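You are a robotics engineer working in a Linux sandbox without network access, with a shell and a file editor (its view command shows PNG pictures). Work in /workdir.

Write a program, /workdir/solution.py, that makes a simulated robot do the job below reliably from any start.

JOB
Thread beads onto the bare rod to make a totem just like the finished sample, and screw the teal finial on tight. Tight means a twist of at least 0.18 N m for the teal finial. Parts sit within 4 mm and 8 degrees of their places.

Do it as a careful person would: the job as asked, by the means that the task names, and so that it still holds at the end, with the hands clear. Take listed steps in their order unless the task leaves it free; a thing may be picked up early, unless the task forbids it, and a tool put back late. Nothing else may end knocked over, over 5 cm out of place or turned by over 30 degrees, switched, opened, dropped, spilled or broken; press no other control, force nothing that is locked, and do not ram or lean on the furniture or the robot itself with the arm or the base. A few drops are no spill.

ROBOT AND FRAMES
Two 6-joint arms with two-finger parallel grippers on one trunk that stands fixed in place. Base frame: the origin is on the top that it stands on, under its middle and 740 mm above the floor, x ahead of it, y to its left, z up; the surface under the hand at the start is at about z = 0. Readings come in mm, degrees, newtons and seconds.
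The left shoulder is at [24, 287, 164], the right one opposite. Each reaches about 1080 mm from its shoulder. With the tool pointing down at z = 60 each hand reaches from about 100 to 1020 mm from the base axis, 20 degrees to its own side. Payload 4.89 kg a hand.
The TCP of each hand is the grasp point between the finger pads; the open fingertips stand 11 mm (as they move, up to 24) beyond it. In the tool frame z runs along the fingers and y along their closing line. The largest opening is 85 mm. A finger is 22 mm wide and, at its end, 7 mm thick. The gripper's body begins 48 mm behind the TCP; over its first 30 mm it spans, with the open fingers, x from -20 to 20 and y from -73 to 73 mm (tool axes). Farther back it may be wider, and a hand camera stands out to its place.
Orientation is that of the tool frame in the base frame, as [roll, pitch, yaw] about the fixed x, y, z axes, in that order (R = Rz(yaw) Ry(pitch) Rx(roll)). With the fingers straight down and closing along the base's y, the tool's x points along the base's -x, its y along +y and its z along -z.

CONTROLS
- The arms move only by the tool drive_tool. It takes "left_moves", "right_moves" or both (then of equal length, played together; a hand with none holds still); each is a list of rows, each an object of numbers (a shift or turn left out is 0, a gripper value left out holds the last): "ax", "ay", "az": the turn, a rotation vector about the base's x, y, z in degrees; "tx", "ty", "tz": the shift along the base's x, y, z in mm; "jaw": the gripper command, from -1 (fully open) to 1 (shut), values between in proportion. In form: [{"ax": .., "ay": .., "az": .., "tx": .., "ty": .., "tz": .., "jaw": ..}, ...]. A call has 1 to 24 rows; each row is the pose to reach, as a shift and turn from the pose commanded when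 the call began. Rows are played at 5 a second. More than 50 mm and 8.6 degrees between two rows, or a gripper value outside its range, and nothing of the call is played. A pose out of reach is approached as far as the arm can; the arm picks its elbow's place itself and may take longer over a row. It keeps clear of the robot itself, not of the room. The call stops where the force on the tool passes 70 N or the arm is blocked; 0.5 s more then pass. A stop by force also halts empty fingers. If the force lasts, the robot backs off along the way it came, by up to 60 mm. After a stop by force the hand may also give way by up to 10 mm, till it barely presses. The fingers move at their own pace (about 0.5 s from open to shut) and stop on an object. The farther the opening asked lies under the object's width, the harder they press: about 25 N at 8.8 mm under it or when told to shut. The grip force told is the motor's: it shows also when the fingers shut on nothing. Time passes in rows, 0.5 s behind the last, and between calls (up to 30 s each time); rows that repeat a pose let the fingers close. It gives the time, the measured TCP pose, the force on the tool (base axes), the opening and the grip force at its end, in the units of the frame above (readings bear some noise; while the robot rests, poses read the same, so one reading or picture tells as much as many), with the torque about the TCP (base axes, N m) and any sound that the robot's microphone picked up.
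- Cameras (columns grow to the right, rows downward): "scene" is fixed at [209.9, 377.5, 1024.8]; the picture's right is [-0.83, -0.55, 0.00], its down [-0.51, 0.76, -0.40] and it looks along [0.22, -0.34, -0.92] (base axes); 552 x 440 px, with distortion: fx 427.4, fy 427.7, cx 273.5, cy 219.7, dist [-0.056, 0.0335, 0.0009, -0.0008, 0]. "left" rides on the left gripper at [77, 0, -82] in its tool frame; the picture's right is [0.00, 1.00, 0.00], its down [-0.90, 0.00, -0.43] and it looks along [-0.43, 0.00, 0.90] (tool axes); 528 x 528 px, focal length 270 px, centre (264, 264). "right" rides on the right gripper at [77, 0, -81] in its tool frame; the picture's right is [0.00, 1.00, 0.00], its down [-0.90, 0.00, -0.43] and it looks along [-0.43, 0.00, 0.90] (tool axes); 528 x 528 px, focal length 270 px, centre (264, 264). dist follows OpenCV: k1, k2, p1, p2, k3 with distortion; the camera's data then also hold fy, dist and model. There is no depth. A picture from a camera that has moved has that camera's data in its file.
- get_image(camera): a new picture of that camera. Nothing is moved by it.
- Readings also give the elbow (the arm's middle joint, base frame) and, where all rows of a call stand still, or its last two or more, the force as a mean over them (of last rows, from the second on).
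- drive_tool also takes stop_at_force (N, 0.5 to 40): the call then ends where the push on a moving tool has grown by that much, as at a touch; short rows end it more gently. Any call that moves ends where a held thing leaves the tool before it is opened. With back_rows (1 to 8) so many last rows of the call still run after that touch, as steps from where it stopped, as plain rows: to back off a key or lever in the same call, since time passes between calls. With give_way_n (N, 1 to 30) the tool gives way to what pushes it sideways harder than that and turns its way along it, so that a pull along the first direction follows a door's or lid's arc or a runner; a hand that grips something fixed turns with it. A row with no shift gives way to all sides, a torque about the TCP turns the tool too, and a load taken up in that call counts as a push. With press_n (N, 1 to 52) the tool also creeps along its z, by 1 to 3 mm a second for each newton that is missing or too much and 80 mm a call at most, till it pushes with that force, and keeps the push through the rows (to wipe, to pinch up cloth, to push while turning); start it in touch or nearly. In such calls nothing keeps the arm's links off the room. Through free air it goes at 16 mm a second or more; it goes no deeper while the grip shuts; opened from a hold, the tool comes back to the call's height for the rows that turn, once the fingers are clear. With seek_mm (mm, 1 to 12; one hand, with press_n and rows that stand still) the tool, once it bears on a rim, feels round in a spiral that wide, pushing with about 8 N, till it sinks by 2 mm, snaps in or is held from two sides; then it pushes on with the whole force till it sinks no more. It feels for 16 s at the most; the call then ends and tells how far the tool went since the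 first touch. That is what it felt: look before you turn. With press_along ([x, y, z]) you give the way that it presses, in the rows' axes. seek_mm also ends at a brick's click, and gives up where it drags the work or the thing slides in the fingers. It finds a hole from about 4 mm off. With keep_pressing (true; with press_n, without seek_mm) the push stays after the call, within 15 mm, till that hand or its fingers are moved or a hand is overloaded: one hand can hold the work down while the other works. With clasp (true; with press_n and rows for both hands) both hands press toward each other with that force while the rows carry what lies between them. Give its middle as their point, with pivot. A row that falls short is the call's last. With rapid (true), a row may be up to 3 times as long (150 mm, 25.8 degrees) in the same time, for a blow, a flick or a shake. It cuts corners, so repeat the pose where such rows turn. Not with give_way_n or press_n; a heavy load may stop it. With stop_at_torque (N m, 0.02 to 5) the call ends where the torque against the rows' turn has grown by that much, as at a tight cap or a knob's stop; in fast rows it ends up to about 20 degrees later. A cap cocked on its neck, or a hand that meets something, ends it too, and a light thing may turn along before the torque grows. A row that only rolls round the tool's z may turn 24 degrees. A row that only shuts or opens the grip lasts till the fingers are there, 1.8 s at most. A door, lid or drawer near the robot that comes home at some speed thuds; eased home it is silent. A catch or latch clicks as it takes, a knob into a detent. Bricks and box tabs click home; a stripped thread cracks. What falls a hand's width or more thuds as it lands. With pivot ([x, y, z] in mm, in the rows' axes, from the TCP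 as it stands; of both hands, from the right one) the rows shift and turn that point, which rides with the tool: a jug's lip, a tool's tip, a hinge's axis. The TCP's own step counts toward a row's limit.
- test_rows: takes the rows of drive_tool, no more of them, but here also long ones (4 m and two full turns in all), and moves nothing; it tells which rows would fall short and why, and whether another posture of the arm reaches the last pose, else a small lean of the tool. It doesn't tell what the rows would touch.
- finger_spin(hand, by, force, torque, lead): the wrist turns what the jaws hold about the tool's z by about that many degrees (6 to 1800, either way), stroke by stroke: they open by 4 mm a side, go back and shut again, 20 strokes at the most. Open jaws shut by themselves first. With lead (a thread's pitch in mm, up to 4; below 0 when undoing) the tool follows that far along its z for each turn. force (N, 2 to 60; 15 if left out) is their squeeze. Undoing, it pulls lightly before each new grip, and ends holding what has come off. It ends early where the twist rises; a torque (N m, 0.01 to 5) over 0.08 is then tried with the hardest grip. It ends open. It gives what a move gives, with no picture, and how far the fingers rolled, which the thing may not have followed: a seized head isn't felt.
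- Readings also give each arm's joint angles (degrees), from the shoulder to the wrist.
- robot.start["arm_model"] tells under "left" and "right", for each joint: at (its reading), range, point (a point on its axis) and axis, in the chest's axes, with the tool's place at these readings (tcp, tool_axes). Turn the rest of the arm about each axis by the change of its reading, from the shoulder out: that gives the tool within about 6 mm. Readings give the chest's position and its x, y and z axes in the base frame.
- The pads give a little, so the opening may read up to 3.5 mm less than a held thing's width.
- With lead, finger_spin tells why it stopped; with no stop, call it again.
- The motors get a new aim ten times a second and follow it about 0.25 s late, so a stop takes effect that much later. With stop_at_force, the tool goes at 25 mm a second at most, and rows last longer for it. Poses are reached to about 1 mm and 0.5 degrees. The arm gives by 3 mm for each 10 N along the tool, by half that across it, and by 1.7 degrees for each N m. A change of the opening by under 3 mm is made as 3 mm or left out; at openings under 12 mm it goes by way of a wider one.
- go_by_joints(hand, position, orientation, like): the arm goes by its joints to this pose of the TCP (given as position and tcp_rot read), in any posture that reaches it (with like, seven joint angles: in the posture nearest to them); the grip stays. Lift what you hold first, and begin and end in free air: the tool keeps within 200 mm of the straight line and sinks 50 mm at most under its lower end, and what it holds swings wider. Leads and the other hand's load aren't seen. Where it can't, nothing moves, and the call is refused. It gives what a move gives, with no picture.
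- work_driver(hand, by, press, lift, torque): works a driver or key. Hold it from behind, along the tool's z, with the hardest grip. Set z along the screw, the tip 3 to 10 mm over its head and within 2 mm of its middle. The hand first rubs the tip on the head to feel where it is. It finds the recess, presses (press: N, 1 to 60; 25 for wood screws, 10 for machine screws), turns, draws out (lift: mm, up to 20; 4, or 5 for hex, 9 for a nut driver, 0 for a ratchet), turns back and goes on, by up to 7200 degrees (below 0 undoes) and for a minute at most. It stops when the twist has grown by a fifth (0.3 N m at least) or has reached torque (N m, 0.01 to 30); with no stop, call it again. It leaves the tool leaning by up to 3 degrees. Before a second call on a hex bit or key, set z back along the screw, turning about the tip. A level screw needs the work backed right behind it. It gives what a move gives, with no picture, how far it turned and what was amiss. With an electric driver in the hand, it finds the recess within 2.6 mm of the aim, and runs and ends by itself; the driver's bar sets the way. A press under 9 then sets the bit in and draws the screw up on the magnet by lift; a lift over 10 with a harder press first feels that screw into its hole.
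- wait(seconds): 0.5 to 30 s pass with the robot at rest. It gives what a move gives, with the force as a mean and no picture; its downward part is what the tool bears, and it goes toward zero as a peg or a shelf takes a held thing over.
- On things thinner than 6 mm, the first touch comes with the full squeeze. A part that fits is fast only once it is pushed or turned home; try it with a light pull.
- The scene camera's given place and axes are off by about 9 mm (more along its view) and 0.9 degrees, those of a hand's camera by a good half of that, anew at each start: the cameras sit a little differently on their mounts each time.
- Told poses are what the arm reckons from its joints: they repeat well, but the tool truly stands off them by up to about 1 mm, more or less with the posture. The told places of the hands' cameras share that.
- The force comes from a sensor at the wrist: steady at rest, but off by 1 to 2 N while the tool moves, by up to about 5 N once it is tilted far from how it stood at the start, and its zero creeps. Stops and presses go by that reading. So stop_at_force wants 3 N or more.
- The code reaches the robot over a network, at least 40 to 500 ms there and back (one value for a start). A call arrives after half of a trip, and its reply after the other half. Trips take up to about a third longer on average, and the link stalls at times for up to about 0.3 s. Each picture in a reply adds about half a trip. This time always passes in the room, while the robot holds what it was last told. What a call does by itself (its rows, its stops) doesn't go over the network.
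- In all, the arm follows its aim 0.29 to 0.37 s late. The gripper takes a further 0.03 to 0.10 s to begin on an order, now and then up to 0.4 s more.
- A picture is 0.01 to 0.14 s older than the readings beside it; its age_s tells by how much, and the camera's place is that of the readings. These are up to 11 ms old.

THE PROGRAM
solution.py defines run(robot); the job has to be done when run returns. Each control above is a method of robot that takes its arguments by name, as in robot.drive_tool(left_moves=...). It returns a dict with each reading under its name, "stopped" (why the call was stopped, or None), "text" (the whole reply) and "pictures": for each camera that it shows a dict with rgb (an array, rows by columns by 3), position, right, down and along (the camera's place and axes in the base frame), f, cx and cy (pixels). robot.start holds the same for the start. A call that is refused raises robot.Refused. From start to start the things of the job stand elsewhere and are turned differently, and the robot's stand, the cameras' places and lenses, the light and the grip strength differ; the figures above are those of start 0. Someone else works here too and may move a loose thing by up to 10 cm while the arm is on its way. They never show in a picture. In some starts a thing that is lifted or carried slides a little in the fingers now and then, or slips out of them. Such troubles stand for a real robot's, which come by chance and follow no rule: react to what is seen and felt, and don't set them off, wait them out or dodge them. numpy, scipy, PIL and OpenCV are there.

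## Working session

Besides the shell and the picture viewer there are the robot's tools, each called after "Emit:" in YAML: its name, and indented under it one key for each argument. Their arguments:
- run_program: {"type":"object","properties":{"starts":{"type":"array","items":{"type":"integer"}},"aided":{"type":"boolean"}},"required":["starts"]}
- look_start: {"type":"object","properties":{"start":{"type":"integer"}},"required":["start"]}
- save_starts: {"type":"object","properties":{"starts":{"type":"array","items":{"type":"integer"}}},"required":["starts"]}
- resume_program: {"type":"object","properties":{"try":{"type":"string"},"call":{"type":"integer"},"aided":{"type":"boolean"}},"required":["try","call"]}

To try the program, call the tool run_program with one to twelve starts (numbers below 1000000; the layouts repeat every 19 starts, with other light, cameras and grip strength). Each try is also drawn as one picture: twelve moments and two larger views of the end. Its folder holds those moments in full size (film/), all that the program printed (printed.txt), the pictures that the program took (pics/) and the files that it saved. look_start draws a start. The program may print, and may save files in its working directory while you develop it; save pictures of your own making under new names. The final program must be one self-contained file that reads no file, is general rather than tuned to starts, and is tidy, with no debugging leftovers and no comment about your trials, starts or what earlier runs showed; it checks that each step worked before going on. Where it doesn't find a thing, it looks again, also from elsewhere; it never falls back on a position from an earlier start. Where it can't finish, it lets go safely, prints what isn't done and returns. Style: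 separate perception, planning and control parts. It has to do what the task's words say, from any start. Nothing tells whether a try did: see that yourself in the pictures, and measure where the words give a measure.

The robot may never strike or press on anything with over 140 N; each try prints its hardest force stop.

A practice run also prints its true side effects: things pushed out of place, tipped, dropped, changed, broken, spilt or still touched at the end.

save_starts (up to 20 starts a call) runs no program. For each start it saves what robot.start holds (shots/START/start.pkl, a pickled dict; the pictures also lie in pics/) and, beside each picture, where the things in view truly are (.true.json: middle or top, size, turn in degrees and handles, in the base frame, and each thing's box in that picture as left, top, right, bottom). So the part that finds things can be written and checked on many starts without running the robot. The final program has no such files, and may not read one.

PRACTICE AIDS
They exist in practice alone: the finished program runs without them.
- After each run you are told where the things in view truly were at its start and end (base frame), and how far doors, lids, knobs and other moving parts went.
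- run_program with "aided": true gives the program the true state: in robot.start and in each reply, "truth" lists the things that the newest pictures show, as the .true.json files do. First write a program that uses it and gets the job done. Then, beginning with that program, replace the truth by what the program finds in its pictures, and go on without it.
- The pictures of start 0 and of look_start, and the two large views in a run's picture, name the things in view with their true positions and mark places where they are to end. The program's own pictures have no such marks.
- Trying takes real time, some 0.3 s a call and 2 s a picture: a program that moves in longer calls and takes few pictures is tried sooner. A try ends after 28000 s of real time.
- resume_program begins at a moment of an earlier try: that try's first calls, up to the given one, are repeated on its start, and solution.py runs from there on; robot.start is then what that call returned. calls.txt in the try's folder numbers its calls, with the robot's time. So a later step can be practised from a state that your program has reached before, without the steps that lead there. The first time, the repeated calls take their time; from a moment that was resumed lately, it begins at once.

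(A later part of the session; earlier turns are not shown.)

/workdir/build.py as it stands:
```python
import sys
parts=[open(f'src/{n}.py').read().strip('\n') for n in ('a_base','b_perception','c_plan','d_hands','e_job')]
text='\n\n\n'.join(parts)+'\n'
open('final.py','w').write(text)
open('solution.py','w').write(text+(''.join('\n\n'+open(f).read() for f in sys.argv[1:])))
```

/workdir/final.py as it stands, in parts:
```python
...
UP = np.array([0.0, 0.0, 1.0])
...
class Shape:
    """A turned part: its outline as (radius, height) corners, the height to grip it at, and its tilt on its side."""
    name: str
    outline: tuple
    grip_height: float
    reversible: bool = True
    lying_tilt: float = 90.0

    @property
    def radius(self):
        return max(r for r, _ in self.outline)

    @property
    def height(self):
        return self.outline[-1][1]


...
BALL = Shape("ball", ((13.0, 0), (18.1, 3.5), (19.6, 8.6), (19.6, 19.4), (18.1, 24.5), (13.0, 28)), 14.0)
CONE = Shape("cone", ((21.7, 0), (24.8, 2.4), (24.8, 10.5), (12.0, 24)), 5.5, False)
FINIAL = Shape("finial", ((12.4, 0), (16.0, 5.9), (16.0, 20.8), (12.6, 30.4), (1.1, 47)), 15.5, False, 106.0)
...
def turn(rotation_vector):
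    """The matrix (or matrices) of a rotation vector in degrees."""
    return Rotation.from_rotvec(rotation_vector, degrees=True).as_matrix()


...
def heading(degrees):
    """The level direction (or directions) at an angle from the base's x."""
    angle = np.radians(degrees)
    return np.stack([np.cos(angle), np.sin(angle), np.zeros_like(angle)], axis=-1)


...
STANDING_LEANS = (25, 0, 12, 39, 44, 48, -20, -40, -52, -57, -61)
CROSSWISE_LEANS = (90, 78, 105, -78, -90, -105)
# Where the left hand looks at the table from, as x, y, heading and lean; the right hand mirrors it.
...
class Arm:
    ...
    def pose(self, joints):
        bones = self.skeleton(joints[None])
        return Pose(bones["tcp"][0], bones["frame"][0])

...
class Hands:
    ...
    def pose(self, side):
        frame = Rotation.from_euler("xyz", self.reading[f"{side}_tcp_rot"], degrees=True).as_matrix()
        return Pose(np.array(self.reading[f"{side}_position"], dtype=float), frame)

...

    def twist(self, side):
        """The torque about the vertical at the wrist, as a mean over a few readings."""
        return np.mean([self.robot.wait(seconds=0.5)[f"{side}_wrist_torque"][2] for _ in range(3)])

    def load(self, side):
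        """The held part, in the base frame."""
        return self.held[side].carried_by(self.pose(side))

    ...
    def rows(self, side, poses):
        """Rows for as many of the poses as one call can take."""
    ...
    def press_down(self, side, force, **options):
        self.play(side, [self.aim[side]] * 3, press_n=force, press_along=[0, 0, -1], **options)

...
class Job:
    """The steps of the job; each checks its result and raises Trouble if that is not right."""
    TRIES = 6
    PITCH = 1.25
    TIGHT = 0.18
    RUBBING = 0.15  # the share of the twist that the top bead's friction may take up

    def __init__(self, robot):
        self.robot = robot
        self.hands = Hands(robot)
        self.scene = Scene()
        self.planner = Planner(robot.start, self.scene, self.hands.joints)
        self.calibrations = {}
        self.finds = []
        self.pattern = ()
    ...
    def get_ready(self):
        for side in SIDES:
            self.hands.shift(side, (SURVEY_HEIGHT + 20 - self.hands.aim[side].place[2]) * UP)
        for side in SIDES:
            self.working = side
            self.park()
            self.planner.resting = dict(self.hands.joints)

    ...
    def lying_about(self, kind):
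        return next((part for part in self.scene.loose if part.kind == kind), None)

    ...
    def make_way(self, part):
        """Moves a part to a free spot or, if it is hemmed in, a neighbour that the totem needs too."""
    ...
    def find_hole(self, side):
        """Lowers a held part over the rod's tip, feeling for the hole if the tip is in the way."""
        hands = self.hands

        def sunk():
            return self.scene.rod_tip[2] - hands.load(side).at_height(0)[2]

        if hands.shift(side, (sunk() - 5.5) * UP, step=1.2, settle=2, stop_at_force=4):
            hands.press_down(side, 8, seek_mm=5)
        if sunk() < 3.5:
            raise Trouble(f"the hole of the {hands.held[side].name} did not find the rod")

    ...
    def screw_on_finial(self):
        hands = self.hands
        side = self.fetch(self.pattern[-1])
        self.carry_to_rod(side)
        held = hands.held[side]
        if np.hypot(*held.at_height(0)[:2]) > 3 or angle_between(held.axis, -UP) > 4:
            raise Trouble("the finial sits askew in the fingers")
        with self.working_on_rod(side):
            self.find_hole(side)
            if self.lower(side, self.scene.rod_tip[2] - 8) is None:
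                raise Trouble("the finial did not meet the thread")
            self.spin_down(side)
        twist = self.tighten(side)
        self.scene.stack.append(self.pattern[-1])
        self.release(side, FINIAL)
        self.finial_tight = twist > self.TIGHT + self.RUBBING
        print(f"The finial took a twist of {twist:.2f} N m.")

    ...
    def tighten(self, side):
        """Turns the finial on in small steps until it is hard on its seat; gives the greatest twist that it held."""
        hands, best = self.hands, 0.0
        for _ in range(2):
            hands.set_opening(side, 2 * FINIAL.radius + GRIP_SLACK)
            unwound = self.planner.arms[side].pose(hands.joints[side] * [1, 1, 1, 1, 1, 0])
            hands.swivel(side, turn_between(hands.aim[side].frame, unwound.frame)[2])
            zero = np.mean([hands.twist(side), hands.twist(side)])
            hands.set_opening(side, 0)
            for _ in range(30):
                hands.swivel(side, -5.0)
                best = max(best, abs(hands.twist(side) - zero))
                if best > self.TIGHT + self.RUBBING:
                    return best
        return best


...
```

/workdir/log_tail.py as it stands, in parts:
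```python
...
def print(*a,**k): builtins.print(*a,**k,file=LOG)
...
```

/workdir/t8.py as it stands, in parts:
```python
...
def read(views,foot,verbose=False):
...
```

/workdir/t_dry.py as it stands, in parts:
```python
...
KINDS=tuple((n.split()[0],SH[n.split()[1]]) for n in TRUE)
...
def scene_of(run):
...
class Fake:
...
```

```bash
cd /workdir; for n in 26 29; do echo "== $n"; cut -c1-200 runs/015_start$n/log.txt | grep -v "look from\|finger_spin\|read \[" | sed 's/; the commanded pose is now the measured one//' | head -75; done
```

```text
== 26
[33 t=54] survey 15 foot [374.8, 73.8] [375.0, 75.0, 155.0] [('teal finial', [348.3, -124.5, 26.3], 109), ('red drum', [186.0, 225.9, 15.2], 90)]
The sample, from the bottom up: blue disc, white ring, red drum, green cone, yellow ball, white disc, black ring, green drum, orange cone, blue ball, yellow disc, red ring, teal finial
[47 t=89] picked blue disc left lean 39 held [7.4, 0.0, 16.2] gap 54.3 grip 33.7
    in hand: diff [-0.6, 0.0, 0.7] 0 deg agree 0.97  | prior err [0.6, -0.4, -0.5] fit err [0.0, -1.1, -0.7] tilt 0
    lower -> -0.2 F [-1.3, 1.6, 0.3]
[57 t=115] on stack blue disc True [375.0, 74.0, 52.0] 0
[65 t=133] picked white ring right lean 39 held [7.4, 0.0, 19.2] gap 39.5 grip 33.9
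    in hand: diff [0.4, 0.0, 0.6] 0 deg agree 0.82  | prior err [0.4, -0.9, 0.7] fit err [0.3, -0.9, 0.0] tilt 0
    lower -> 0.2 F [0.1, 0.1, 0.2]
[74 t=158] on stack white ring True [374.0, 75.0, 66.0] 0
[82 t=174] picked red drum left lean 48 held [2.2, 0.0, 18.2] gap 30.8 grip 33.9
    in hand: diff [-0.6, 0.0, 1.1] 0 deg agree 0.70  | prior err [-0.3, -0.3, -0.5] fit err [-1.2, -1.0, -0.8] tilt 180
    lower -> 207.7 F [-2.4, 2.1, -0.5]
    in hand: diff [-1.0, 0.0, 1.3] 0 deg agree 0.70  | prior err [-0.5, -0.2, -0.3] fit err [-1.8, -1.3, -0.5] tilt 180
      [90 drive_tool] {'press_n': 10, 'give_way_n': 2} None [] [384.0, 81.7, 298.6]
    lower -> -0.4 F [-2.1, 1.6, 1.0]
[96 t=206] on stack red drum True [375.0, 74.0, 85.0] 180
[104 t=225] picked green cone right lean 39 held [4.1, 0.0, 14.3] gap 48.4 grip 34.2
    in hand: diff [-0.3, 0.0, 1.0] 0 deg agree 0.98  | prior err [1.6, -0.5, -0.1] fit err [0.8, -0.1, -0.7] tilt 0
    lower -> -0.1 F [0.2, -0.2, 0.0]
[113 t=248] on stack green cone True [374.0, 75.0, 109.0] 0
[121 t=267] picked yellow ball left lean 39 held [2.6, 0.0, 14.4] gap 38.9 grip 33.2
    in hand: diff [-0.8, 0.0, 0.9] 0 deg agree 0.82  | prior err [0.9, -0.4, 0.3] fit err [-0.1, -1.2, 0.2] tilt 0
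      [126 drive_tool] {'press_n': 8, 'seek_mm': 5} None [] [380.3, 78.4, 243.1]
    lower -> -0.1 F [-2.0, 1.9, 0.5]
[132 t=299] on stack yellow ball True [374.0, 74.0, 135.0] 0
[140 t=316] picked white disc right lean 39 held [6.9, 0.0, 15.2] gap 56.3 grip 33.4
    in hand: diff [-1.4, 0.0, 1.4] 0 deg agree 0.91  | prior err [0.4, -2.4, 0.1] fit err [0.4, -0.5, -0.1] tilt 0
    lower -> 0.2 F [1.2, 0.4, 0.9]
[149 t=338] on stack white disc True [375.0, 76.0, 157.0] 0
[157 t=355] picked black ring left lean 39 held [7.1, 0.0, 18.3] gap 38.1 grip 33.7
    in hand: diff [-0.3, 0.0, 0.4] 1 deg agree 0.69  | prior err [0.1, 0.2, -0.1] fit err [-0.3, -0.1, -0.3] tilt 0
      [162 drive_tool] {'press_n': 8, 'seek_mm': 5} None [] [379.4, 77.3, 249.2]
    lower -> 0.1 F [-2.5, 2.4, 0.8]
[168 t=386] on stack black ring True [374.0, 73.0, 171.0] 0
[176 t=404] picked green drum right lean 39 held [2.7, 0.0, 17.4] gap 30.8 grip 33.6
    in hand: diff [-0.3, 0.0, 1.0] 0 deg agree 0.72  | prior err [0.4, -0.9, -0.2] fit err [0.7, -0.1, -0.8] tilt 0
    lower -> -0.2 F [1.6, -0.3, 1.4]
[185 t=424] on stack green drum True [375.0, 75.0, 190.0] 0
[193 t=442] picked orange cone left lean 39 held [4.5, 0.0, 13.9] gap 48.7 grip 34.0
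    in hand: diff [-0.4, 0.0, 1.4] 1 deg agree 1.00  | prior err [0.4, 0.7, 0.1] fit err [-0.3, -0.2, -0.7] tilt 0
      [198 drive_tool] {'press_n': 8, 'seek_mm': 5} None [] [378.0, 77.4, 241.9]
    lower -> 1.1 F [-2.0, 1.7, -0.6]
[204 t=470] on stack orange cone True [374.0, 73.0, 214.0] 0
[211 t=483] picked blue ball left lean 44 held [2.7, 0.0, 14.7] gap 38.4 grip 33.5
    in hand: diff [-1.3, 0.0, 2.0] 3 deg agree 0.80  | prior err [0.3, 0.4, -0.6] fit err [-1.5, -1.1, -1.2] tilt 0
      [216 drive_tool] {'press_n': 8, 'seek_mm': 5} None [] [376.7, 74.8, 253.4]
    lower -> 0.8 F [1.6, 6.4, -0.8]
[221 t=521] on stack blue ball True [375.0, 74.0, 240.0] 0
[228 t=532] picked yellow disc left lean 39 held [8.5, 0.0, 14.9] gap 56.0 grip 33.3
    in hand: diff [-0.2, 0.0, 0.6] 0 deg agree 1.00  | prior err [0.3, -0.5, 0.2] fit err [-0.1, -0.9, -0.1] tilt 0
      [233 drive_tool] {'press_n': 8, 'seek_mm': 5} None [] [374.5, 70.3, 278.4]
    lower -> -0.1 F [-0.7, 8.0, 0.2]
[238 t=567] on stack yellow disc True [375.0, 73.0, 261.0] 0
[246 t=586] picked red ring right lean 39 held [8.2, 0.0, 18.7] gap 38.4 grip 33.2
    in hand: diff [-0.3, 0.0, 1.2] 0 deg agree 1.00  | prior err [0.0, -0.6, 0.2] fit err [-0.8, -0.1, -0.6] tilt 0
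    lower -> 0.2 F [0.1, 0.6, 0.2]
[255 t=602] on stack red ring True [374.0, 75.0, 276.0] 0
[263 t=620] picked teal finial right lean -61 held [7.1, 0.0, 11.1] gap 32.5 grip 33.9
    in hand: diff [0.4, 0.0, 1.1] 9 deg agree 0.71  | prior err [0.2, -0.3, 0.7] fit err [-0.7, 0.5, 0.5] tilt 4
    lower -> 1.6 F [1.3, 0.4, -0.9]
[272 t=636] put down [390.5, -156.5, 35.5] {'name': 'teal finial', 'centre': [391.0, -157.0, 36.0], 'size': [33.0, 33.0, 47.0], 'yaw': -49.0, 'tilt': 0, 'foot_top_z': [12.0, 59.0]}
[279 t=649] picked teal finial right lean -0 held [0.6, 0.0, 5.8] gap 32.8 grip 33.7
    in hand: diff [-0.2, 0.0, -0.3] 0 deg agree 0.54  | prior err [-0.6, -0.1, -0.4] fit err [-0.4, -0.1, -0.1] tilt 0
      [284 drive_tool] {'press_n': 8, 'seek_mm': 5} stopped in row 3 (right hand): it sank and bears again, or is held from two sides [] [374.6, 73.6, 319.4
    lower -> 0.0 F [0.7, 1.1, 0.6]
    in hand: diff [-2.0, 0.0, 0.4] 3 deg agree 0.55  | prior err [-0.9, -1.5, -1.0] fit err [0.6, -0.2, -1.4] tilt 0
0.00 -0.00 0.13 0.12 0.12 0.13 0.14 0.14 0.13 0.16 0.15 0.15 0.16 0.19 0.18 0.17 0.39 The finial took a twist of 0.40 N m.
The totem matches the sample.
calls 372 time 940.6
== 29
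[33 t=55] survey 15 foot [359.2, -174.6] [359.0, -174.0, 155.0] [('blue ball', [197.7, 59.7, 18.7], 28), ('teal finial', [380.2, -265.0, 26.8], 104)]
The sample, from the bottom up: blue disc, white ring, red drum, green cone, yellow ball, white disc, black ring, green drum, orange cone, blue ball, yellow disc, red ring, teal finial
[48 t=91] picked blue disc left lean 39 held [6.6, 0.0, 15.5] gap 54.7 grip 28.7
    in hand: diff [0.4, 0.0, -1.1] 0 deg agree 1.00  | prior err [-0.0, -1.1, -0.1] fit err [0.1, -0.1, 0.5] tilt 0
    lower -> 0.1 F [-0.4, -0.2, 0.1]
[59 t=120] on stack blue disc True [360.0, -174.0, 52.0] 0
Trouble: the fingers shut to 0 mm at the white ring.
[95 t=178] survey 14 foot [359.2, -174.5] [359.0, -174.0, 155.0] [('blue ball', [197.6, 59.5, 18.6], 28), ('teal finial', [380.3, -265.1, 26.9], 104)]
[102 t=198] picked white ring right lean 39 held [6.8, 0.0, 19.0] gap 39.1 grip 28.5
    in hand: diff [0.3, 0.0, -0.6] 0 deg agree 0.83  | prior err [0.1, -0.2, 0.3] fit err [0.5, -0.6, 0.6] tilt 0
    lower -> -0.2 F [0.4, 1.2, 2.0]
[112 t=226] on stack white ring True [359.0, -175.0, 66.0] 0
[119 t=240] picked red drum right lean 39 held [2.8, 0.0, 17.7] gap 29.6 grip 28.9
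    in hand: diff [-1.2, 0.0, 1.7] 1 deg agree 0.94  | prior err [-0.2, -0.3, -0.5] fit err [-1.2, 1.4, -1.1] tilt 0
    lower -> -0.3 F [0.9, 1.2, 2.0]
[128 t=265] on stack red drum True [360.0, -174.0, 85.0] 0
[136 t=284] picked green cone right lean 39 held [4.4, 0.0, 13.4] gap 49.0 grip 28.6
    in hand: diff [0.0, 0.0, 1.0] 1 deg agree 0.88  | prior err [-0.3, 0.8, -0.1] fit err [-0.4, 0.2, -0.9] tilt 0
    lower -> -0.2 F [-1.9, -1.4, 1.1]
[145 t=307] on stack green cone True [359.0, -175.0, 109.0] 0
      [154 drive_tool] {} stopped in row 2 (left hand): the held thing left the tool [] [361.4, 276.3, 98.3]
Trouble: the yellow ball has left the left hand.
[184 t=378] survey 11 foot [359.0, -174.4] [359.0, -174.0, 155.0] [('blue ball', [197.7, 59.6, 18.9], 28), ('teal finial', [380.1, -265.0, 26.5], 107)]
[192 t=400] picked yellow ball left lean 39 held [2.5, 0.0, 14.7] gap 38.8 grip 29.0
    in hand: diff [-0.1, 0.0, 0.8] 3 deg agree 0.92  | prior err [-0.3, -0.2, 0.3] fit err [-0.8, -0.5, -0.3] tilt 0
    lower -> 0.1 F [-0.4, 0.4, 1.8]
[201 t=423] on stack yellow ball True [359.0, -175.0, 135.0] 0
[208 t=434] picked white disc left lean 39 held [6.8, 0.0, 16.0] gap 54.1 grip 28.2
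    in hand: diff [0.4, 0.0, -1.2] 0 deg agree 0.87  | prior err [0.1, -0.0, -0.4] fit err [1.0, 0.5, 0.3] tilt 0
    lower -> -0.2 F [-0.2, 1.0, 1.8]
[217 t=455] on stack white disc True [360.0, -174.0, 157.0] 0
[224 t=466] picked black ring left lean 39 held [7.2, 0.0, 19.2] gap 38.8 grip 28.6
    in hand: diff [2.3, 0.0, 2.4] 12 deg agree 0.55  | prior err [-0.3, -0.3, 0.1] fit err [-0.0, -0.2, -3.2] tilt 0
    lower -> 0.0 F [-0.1, 0.7, 2.0]
[233 t=486] on stack black ring True [359.0, -174.0, 171.0] 0
[240 t=498] picked green drum left lean 44 held [2.9, 0.0, 17.5] gap 30.3 grip 28.1
    in hand: diff [-0.7, 0.0, 0.4] 0 deg agree 0.75  | prior err [0.3, -0.5, -0.6] fit err [0.3, -1.2, -0.4] tilt 1
    lower -> -0.2 F [0.7, -0.3, 0.6]
[249 t=518] on stack green drum True [360.0, -174.0, 190.0] 0
[256 t=530] picked orange cone left lean 39 held [4.1, 0.0, 14.0] gap 49.0 grip 28.6
    in hand: diff [-0.2, 0.0, 0.3] 1 deg agree 1.00  | prior err [-0.3, 0.1, -0.1] fit err [-0.4, -0.3, -0.2] tilt 0
    lower -> -0.2 F [0.5, 0.1, -0.1]
[265 t=550] on stack orange cone True [359.0, -175.0, 214.0] 0
[272 t=562] picked blue ball left lean 44 held [2.0, 0.0, 14.3] gap 39.1 grip 28.7
    in hand: diff [-1.8, 0.0, 2.4] 1 deg agree 0.88 SLID | prior err [-0.2, 1.6, -0.1] fit err [-0.2, -1.4, -0.6] tilt 1
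    in hand: diff [-0.1, 0.0, -0.1] 0 deg agree 0.84  | prior err [-0.4, -1.3, 0.5] fit err [-0.4, -1.3, 0.6] tilt 1
    lower -> -0.1 F [0.6, -0.5, 0.1]
[283 t=583] on stack blue ball True [359.0, -173.0, 240.0] 0
      [290 drive_tool] {} stopped in row 2 (left hand): the held thing left the tool [] [321.0, 44.4, 96.3]
Trouble: the yellow disc has left the left hand.
[320 t=644] survey 5 foot [359.2, -174.6] [359.0, -174.0, 155.0] [('teal finial', [380.2, -265.1, 26.8], 105)]
[328 t=665] picked yellow disc right lean 45 held [7.9, 0.0, 16.1] gap 56.8 grip 28.2
    in hand: diff [-0.3, 0.0, 0.3] 0 deg agree 0.97  | prior err [-0.1, -0.8, -0.0] fit err [-0.3, -0.4, -0.1] tilt 0
    lower -> -0.2 F [0.1, 1.5, 2.1]
[337 t=682] on stack yellow disc True [359.0, -173.0, 261.0] 0
[344 t=694] picked red ring right lean 39 held [7.4, 0.0, 18.8] gap 38.8 grip 28.7
    in hand: diff [-1.1, 0.0, 2.1] 1 deg agree 1.00  | prior err [-0.6, -0.2, -0.3] fit err [-2.0, 1.5, -1.3] tilt 0
    lower -> 0.0 F [-0.5, 1.2, 2.5]
[353 t=710] on stack red ring True [359.0, -174.0, 276.0] 0
[360 t=722] picked teal finial right lean 105 held [-8.0, 0.0, 16.2] gap 32.6 grip 28.5
    in hand: diff [0.4, 0.0, 0.5] 7 deg agree 0.71  | prior err [-0.5, -0.6, 1.2] fit err [-0.6, -0.9, 0.6] tilt 107
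    lower -> 0.3 F [-0.4, 0.1, 0.4]
[368 t=734] put down [451.7, -386.0, 26.6] {'name': 'teal finial', 'centre': [452.0, -386.0, 26.0], 'size': [33.0, 33.0, 47.0], 'yaw': 99.0, 'tilt': 106, 'foot_top_z': [1.0, 50.0]}
[376 t=751] picked teal finial right lean -61 held [9.0, 0.0, 15.0] gap 32.6 grip 28.5
    in hand: diff [1.1, 0.0, -1.0] 5 deg agree 0.76  | prior err [0.0, -0.7, 1.8] fit err [0.1, -1.1, 3.3] tilt 1
    lower -> 1.5 F [0.8, 2.3, 2.9]
[385 t=769] put down [453.7, -383.5, 35.5] {'name': 'teal finial', 'centre': [454.0, -385.0, 36.0], 'size': [33.0, 33.0, 47.0], 'yaw': -89.0, 'tilt': 0, 'foot_top_z': [12.0, 59.0]}
[392 t=782] picked teal finial right lean -0 held [-0.1, 0.0, 5.9] gap 32.6 grip 29.0
    in hand: diff [0.4, 0.0, -0.6] 0 deg agree 0.75  | prior err [-0.1, -0.5, -0.3] fit err [-0.5, -0.5, 0.3] tilt 0
    lower -> -0.2 F [-0.5, 0.2, 1.0]
    in hand: diff [1.5, 0.0, -1.4] 3 deg agree 0.72  | prior err [0.5, 0.1, 0.3] fit err [-0.8, 0.8, 1.7] tilt 0
0.01 0.01 0.08 0.11 0.11 0.11 0.12 0.13 0.10 0.15 0.15 0.14 0.16 0.18 0.16 0.19 0.15 0.43 The finial took a twist of 0.42 N m.
The totem matches the sample.
calls 486 time 1071.9
```

```bash
cd /workdir && cut -c1-330 runs/015_start21/log.txt | tail -22
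```

```text
    lower -> -0.2 F [-0.2, 1.2, 0.5]
[243 t=524] on stack red ring True [375.0, 74.0, 276.0] 0
[251 t=540] picked teal finial right lean 48 held [-7.9, 0.0, 12.5] gap 32.9 grip 22.8
    in hand: diff [-0.6, 0.0, 0.3] 4 deg agree 0.62  | prior err [0.4, -0.3, -0.4] fit err [0.1, 0.2, -0.1] tilt 4
    lower -> 0.6 F [-0.7, 1.5, 0.8]
[260 t=558] put down [392.4, -156.7, 35.5] {'name': 'teal finial', 'centre': [393.0, -157.0, 36.0], 'size': [33.0, 33.0, 47.0], 'yaw': -31.0, 'tilt': 0, 'foot_top_z': [12.0, 59.0]}
[267 t=570] picked teal finial right lean -0 held [-0.4, 0.0, 5.6] gap 32.9 grip 23.2
    in hand: diff [-2.5, 0.0, 2.2] 5 deg agree 0.62  | prior err [0.4, 0.1, -0.5] fit err [-2.1, 0.1, -2.7] tilt 0
      [272 drive_tool] {'press_n': 8, 'seek_mm': 5} None [] [371.5, 73.6, 319.7]
    lower -> 0.3 F [5.8, 1.4, -0.9]
      [275 finger_spin] {'hand': 'right', 'by': 720, 'force': 20, 'torque': 0.25, 'lead': 1.25} None [] [374.4, 71.9, 317.2]
      [276 finger_spin] {'hand': 'right', 'by': 720, 'force': 20, 'torque': 0.25, 'lead': 1.25} None [] [374.3, 71.7, 314.5]
      [277 finger_spin] {'hand': 'right', 'by': 720, 'force': 20, 'torque': 0.25, 'lead': 1.25} None [] [373.7, 71.5, 311.2]
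      [278 finger_spin] {'hand': 'right', 'by': 720, 'force': 20, 'torque': 0.25, 'lead': 1.25} the twist at the wrist rose to the torque asked for [] [374.6, 71.6, 311.4]
    in hand: diff [0.3, 0.0, 0.4] 4 deg agree 0.63  | prior err [1.0, -0.1, 0.0] fit err [0.7, -0.2, -0.4] tilt 0
0.01 0.01 0.15 0.14 0.12 0.11 0.14 0.13 0.15 0.13 0.15 0.16 0.15 0.15 0.16 0.20 0.20 0.20 0.20 0.20 0.19 0.19 0.18 0.11 0.10 0.13 0.16 0.28 0.34 0.30 0.20 0.21 0.01 0.01 0.25 0.20 0.16 0.22 0.33 0.30 0.33 0.24 0.20 0.17 0.20 0.26 0.33 0.35 The finial took a twist of 0.34 N m.
    look from [524.9, 254.3, 114.9] at [375.2, 73.5, 87.0]
    look from [525.2, 254.6, 199.6] at [375.2, 73.5, 172.0]
    look from [525.1, 254.6, 289.7] at [375.2, 73.5, 262.0]
    read [(21, 13), (20, 13), (20, 13), (19, 13), (17, 13)]
The totem matches the sample.
calls 484 time 1014.4
```

```bash
cd /workdir && cat > t19.py <<'E'
import pickle,sys,numpy as np
np.set_printoptions(suppress=True,precision=1,linewidth=200)
for run in sys.argv[1:]:
    T=pickle.load(open(run+'/trace.pkl','rb')); S=pickle.load(open(run+'/shots.pkl','rb')); print(run)
    for i,(n,name,kw,L,tag) in enumerate(T):
        if 'seek_mm' in kw:
            h='left' if 'left_moves' in kw else 'right'; z=np.array(T[i-2][3][h+'_ft_force']); p0=np.array(T[i-2][3][h+'_position'])
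            print(' ',n,h,' | '.join('%s F%s'%(np.array(t[3][h+'_position'])-p0,np.array(t[3][h+'_ft_force'])-z) for t in T[i-1:i+3]))
    print('  foot',[(s['n'],s['T']['totem foot']['centre'][:2],s['T']['totem foot']['yaw']) for a,s in zip(S,S[1:]) if (a['T']['totem foot']['centre'],a['T']['totem foot']['yaw'])!=(s['T']['totem foot']['centre'],s['T']['totem foot']['yaw'])])
E
python t19.py runs/015_start26 runs/015_start21 runs/015_start27; python - <<'E'
import pickle
S=pickle.load(open('/workdir/runs/015_start29/shots.pkl','rb'))
for nm in ('white ring bead','yellow ball bead','yellow disc bead'):
    print(nm,[(s['n'],s['tag'],s['T'][nm]['centre'],s['T'][nm]['tilt']) for a,s in zip(S,S[1:]) if a['T'][nm]['centre']!=s['T'][nm]['centre']][:2],S[0]['T'][nm]['centre'])
print([(s['n'],s['name']) for s in S if s['tag']=='pick'][:4])
E
```

```text
runs/015_start26
  126 left [0.1 0.  0. ] F[ 0.  -0.2  0. ] | [  0.4  -0.1 -80. ] F[ 0.3 -0.1  1.1] | [   0.3    0.  -169.3] F[0.8 2.4 1.9] | [   0.4    0.  -175.4] F[ 0.3 -0.1  1.3]
  162 left [ 0.  -0.1  0.1] F[-0.1 -0.4 -0.3] | [  0.   -0.1 -73.2] F[ 1.   3.1 -0.4] | [  -0.7    0.3 -126.2] F[ 0.4  3.6 -0.9] | [   0.     0.1 -132.6] F[-0.5  0.6 -0.4]
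  198 left [0.  0.  0.1] F[-0.2 -0.1 -0.1] | [  0.2  -0.2 -79.5] F[0.7 1.8 0.2] | [  0.    0.  -88.1] F[-0.5 -0.6 -0.8] | [  0.1   0.  -92.7] F[ 0.4 -0.6 -0.7]
  216 left [ 0.1  0.  -0.5] F[ 0.2 -0.2  0.4] | [ -4.   -3.9 -69.7] F[7.3 6.3 8.7] | [ -2.4  -2.7 -69.5] F[ 4.3  4.7 -0.5] | [ -2.4  -2.8 -69.5] F[ 4.5  4.8 -0.3]
  233 left [0.  0.  0.1] F[-0.2  0.  -0.1] | [ -1.4  -3.9 -41.7] F[2.  6.6 5.9] | [ -1.   -3.6 -41.8] F[1.3 5.7 0.9] | [ -1.4  -4.2 -41.7] F[1.3 5.5 0.9]
  284 right [0.  0.  0.1] F[ 0.4  0.2 -0.5] | [-1.2 -0.5 -7.1] F[1.  0.  0.6] | [-1.3 -0.5 -7.1] F[1.3 0.4 0. ] | [-1.3 -0.5 -7.1] F[1.5 0.3 0. ]
  foot [(204, [375.0, 74.0], -90.0), (221, [374.0, 74.0], -90.0), (238, [374.0, 74.0], -89.0), (367, [374.0, 74.0], -90.0)]
runs/015_start21
  171 right [0.1 0.  0.2] F[ 0.3  0.1 -0.2] | [ -0.1   0.3 -80.2] F[-0.3  3.2  1.5] | [   0.1    0.3 -112.4] F[0.5 0.5 0.3] | [   0.2    0.2 -118.5] F[-0.1  0.4  1.6]
  272 right [ 0.  -0.1  0.4] F[ 0.   2.  -0.6] | [-4.3 -0.4 -5.1] F[ 6.8 -0.8  8. ] | [-3.8 -0.7 -5.2] F[ 5.2 -0.4 -0.8] | [-5.4 -1.2 -5.3] F[ 5.9 -0.3 -0.4]
  foot [(280, [374.0, 72.0], -92.0), (479, [376.0, 72.0], -96.0)]
runs/015_start27
  286 right [0.  0.  0.1] F[-0.2  0.   0.1] | [ 0.9  5.8 -5.5] F[-1.8 -7.9  7.4] | [ 1.1  5.  -5.8] F[-1.4 -5.3  0.3] | [ 1.1  5.4 -5.8] F[-1.7 -6.3  1.1]
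  foot [(294, [442.0, 88.0], -105.0), (368, [442.0, 88.0], -106.0)]
white ring bead [(68, 'survey', [447.0, -2.0, 19.0], 0), (105, 'has_slid', [359.0, -175.0, 311.0], 0)] [488.0, -50.0, 19.0]
yellow ball bead [(157, 'survey', [246.0, 240.0, 26.0], 0), (194, 'has_slid', [359.0, -174.0, 319.0], 0)] [357.0, 270.0, 26.0]
yellow disc bead [(293, 'survey', [318.0, 41.0, 20.0], 0), (330, 'has_slid', [359.0, -173.0, 313.0], 0)] [317.0, 42.0, 20.0]
[(43, 'blue disc'), (61, 'white ring'), (97, 'white ring'), (114, 'red drum')]
```

```bash
cd /workdir && python - <<'E'
import pickle,numpy as np,re,glob
np.set_printoptions(suppress=True,precision=1,linewidth=200)
for run in sorted(glob.glob('runs/015_*')):
    T=pickle.load(open(run+'/trace.pkl','rb')); out=[]; dF=[]
    for i,(n,name,kw,L,tag) in enumerate(T):
        if 'stop_at_force' in kw:
            h='left' if 'left_moves' in kw else 'right'; rows=kw[h+'_moves']; moved=T[i-1][3][h+'_position'][2]-L[h+'_position'][2]
            if L['stopped']: out.append('%s/%g r%s %.1f/%.0f'%(tag[0][:3],kw['stop_at_force'],re.search(r'row (\d+)',L['stopped']).group(1),moved,-rows[-1]['tz']))
            if L['stopped'] and moved<1 and len(dF)<1: dF.append((L['stopped'],L['time_s']-T[i-1][3]['time_s'],[t[3][h+'_ft_force'] for t in T[i-1:i+2]]))
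    print(run,out,dF)
E
```

```text
runs/015_start21 ['low/4 r9 5.5/12', 'low/4 r9 5.5/13', 'low/4 r10 6.3/13', 'low/4 r9 6.0/14', 'low/4 r9 6.0/14', 'low/4 r9 5.1/12', 'low/4 r9 5.7/13', '/4 r11 8.2/12', 'low/4 r10 6.1/13', 'low/4 r10 6.0/13', 'low/4 r10 6.0/13', 'low/4 r10 6.0/13', 'low/4 r11 6.7/13', 'low/4 r8 4.9/12', '/4 r11 9.3/13', 'low/4 r3 0.1/7'] [("stopped in row 3 (right hand): the force on the tool changed by as much as was asked; the commanded pose now lies on the row's line, as far along as the tool got", 1.2000000000000455, [[6.7, 0.9, 7.5], [5.1, 1.3, -1.3], [5.8, 1.4, -0.9]])]
runs/015_start26 ['low/4 r9 6.0/13', 'low/4 r9 5.5/13', 'low/8 r3 11.7/213', 'low/4 r10 6.4/13', 'low/4 r10 6.1/13', '/4 r11 9.0/13', 'low/4 r9 6.1/13', 'low/4 r10 5.7/13', '/4 r9 8.2/12', 'low/4 r9 6.4/13', 'low/4 r10 6.2/13', '/4 r10 9.3/13', 'low/4 r7 4.6/13', '/4 r11 8.8/13', 'low/4 r4 -0.2/8', '/4 r10 9.0/12', 'low/4 r3 0.1/7', 'low/4 r10 5.9/13', 'low/4 r7 3.8/12', '/4 r10 7.9/13', 'low/4 r4 0.0/7'] [("stopped in row 4 (left hand): the force on the tool changed by as much as was asked; the commanded pose now lies on the row's line, as far along as the tool got", 1.3999999999999773, [[4.4, 7.9, 8.2], [1.4, 6.3, -1.0], [1.6, 6.4, -0.8]])]
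runs/015_start27 ['low/4 r9 5.0/12', 'low/4 r10 6.0/13', 'low/4 r9 6.5/13', 'low/4 r9 5.3/13', 'low/4 r10 5.9/13', 'low/4 r9 5.7/12', 'low/4 r10 6.3/13', 'low/4 r10 7.3/14', 'low/4 r9 5.9/13', 'low/4 r9 6.1/13', 'low/4 r9 5.9/13', 'low/4 r10 6.6/13', 'low/4 r11 6.6/13', 'low/4 r8 6.1/13', '/4 r11 8.5/12', 'low/4 r4 0.3/7'] [("stopped in row 4 (right hand): the force on the tool changed by as much as was asked; the commanded pose now lies on the row's line, as far along as the tool got", 1.7000000000000455, [[-2.2, -7.7, 7.1], [-1.8, -5.1, 0.0], [-2.1, -6.1, 0.8]])]
runs/015_start29 ['low/4 r8 5.8/13', 'low/4 r10 6.6/13', 'low/4 r9 7.0/14', 'low/4 r8 6.4/13', 'low/4 r10 5.7/13', 'low/4 r10 6.3/13', 'low/4 r10 6.0/13', 'low/4 r10 5.8/13', 'low/4 r10 6.4/13', 'low/4 r10 5.3/12', 'low/4 r9 6.0/13', 'low/4 r8 5.9/13', 'low/4 r9 6.2/14', 'low/4 r7 4.7/13', 'low/4 r6 2.2/9'] []
```

```bash
cd /workdir && cat > ed.py <<'E'
A,B,C,D,J=['src/%s.py'%n for n in ('a_base','b_perception','c_plan','d_hands','e_job')]
def sub(f,a,b):
    s=open(f).read(); assert s.count(a)==1,(f,a,s.count(a)); open(f,'w').write(s.replace(a,b))
E
python - <<'E'
from ed import *
sub(J,'''            hands.press_down(side, 8, seek_mm=5)
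        if sunk() < 3.5:''','''            hands.press_down(side, 8)
        if sunk() < 3.5:
            hands.press_down(side, 8, seek_mm=5)
        if sunk() < 3.5:''')
sub(A,'''    """A turned part: its outline as (radius, height) corners, the height to grip it at, and its tilt on its side."""''',
'''    """A turned part: its outline as (radius, height) corners, and the height to grip it at.

    A part that is held crosswise is let go at the lying tilt; from there a cone settles onto its base.
    """''')
sub(A,'(12.0, 24)), 5.5, False)','(12.0, 24)), 5.5, False, 62.0)')
sub(C,'CROSSWISE_LEANS = (90, 78, 105, -78, -90, -105)','CROSSWISE_LEANS = (90, 78, 105, 118, -78, -90, -105, -120)')
sub(J,'''    RUBBING = 0.15  # the share of the twist that the top bead's friction may take up
''','''    FIRM = 0.33  # well over TIGHT, since the finial also rubs on the top bead
    TWIST_PER_GRIP = 0.013  # what the pads pass on before they slip, in N m for each newton
''')
sub(J,'self.finial_tight = twist > self.TIGHT + self.RUBBING','self.finial_tight = twist > 1.25 * self.TIGHT')
sub(J,'''            for _ in range(30):
''','''            goal = np.clip(self.TWIST_PER_GRIP * hands.grip(side), 1.4 * self.TIGHT, self.FIRM)
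            for _ in range(30):
''')
sub(J,'if best > self.TIGHT + self.RUBBING:','if best > goal:')
sub(J,'''        self.scene.stack.append(self.pattern[-1])
''','''        self.scene.stack.append(self.pattern[-1])
        self.scene.foot.centre[:2] = hands.pose(side).place[:2]
''')
sub(D,'''    def twist(self, side):''','''    def grip(self, side):
        return self.reading[f"{side}_grasp_force"]

    def twist(self, side):''')
E
python build.py log_tail.py; cat > t20.py <<'E'
from t_dry import *
n=19
for tilt in (180,133,90):
  for az in (0,120,240):
    sc=scene_of(f'runs/011_start{n}'); j=Job(Fake(n)); j.get_ready(); vars(j.scene).update(vars(sc)); P=j.planner; j.pattern=KINDS
    p=j.lying_about(('orange',CONE)); p.axis=turn(tilt*heading(np.array(az)))@UP; p.centre[2]+=12-p.bottom
    print(tilt,az,end=' ')
    try: j.make_way(p); q=j.scene.loose[-1]; print('->',q.name,round(q.tilt))
    except Trouble as e: print(e)
E
python t20.py
```

```text
180 0 orange_cone(180):l118 -> orange cone 62
180 120 orange_cone(180):l118 -> orange cone 62
180 240 orange_cone(180):l118 -> orange cone 62
133 0 orange_cone(133):l105 -> orange cone 62
133 120 orange_cone(133):l105 -> orange cone 62
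133 240 orange_cone(133):l118 -> orange cone 62
90 0 orange_cone(90):l48 -> orange cone 0
90 120 orange_cone(90):l44 -> orange cone 0
90 240 orange_cone(90):l-61 -> orange cone 0
```

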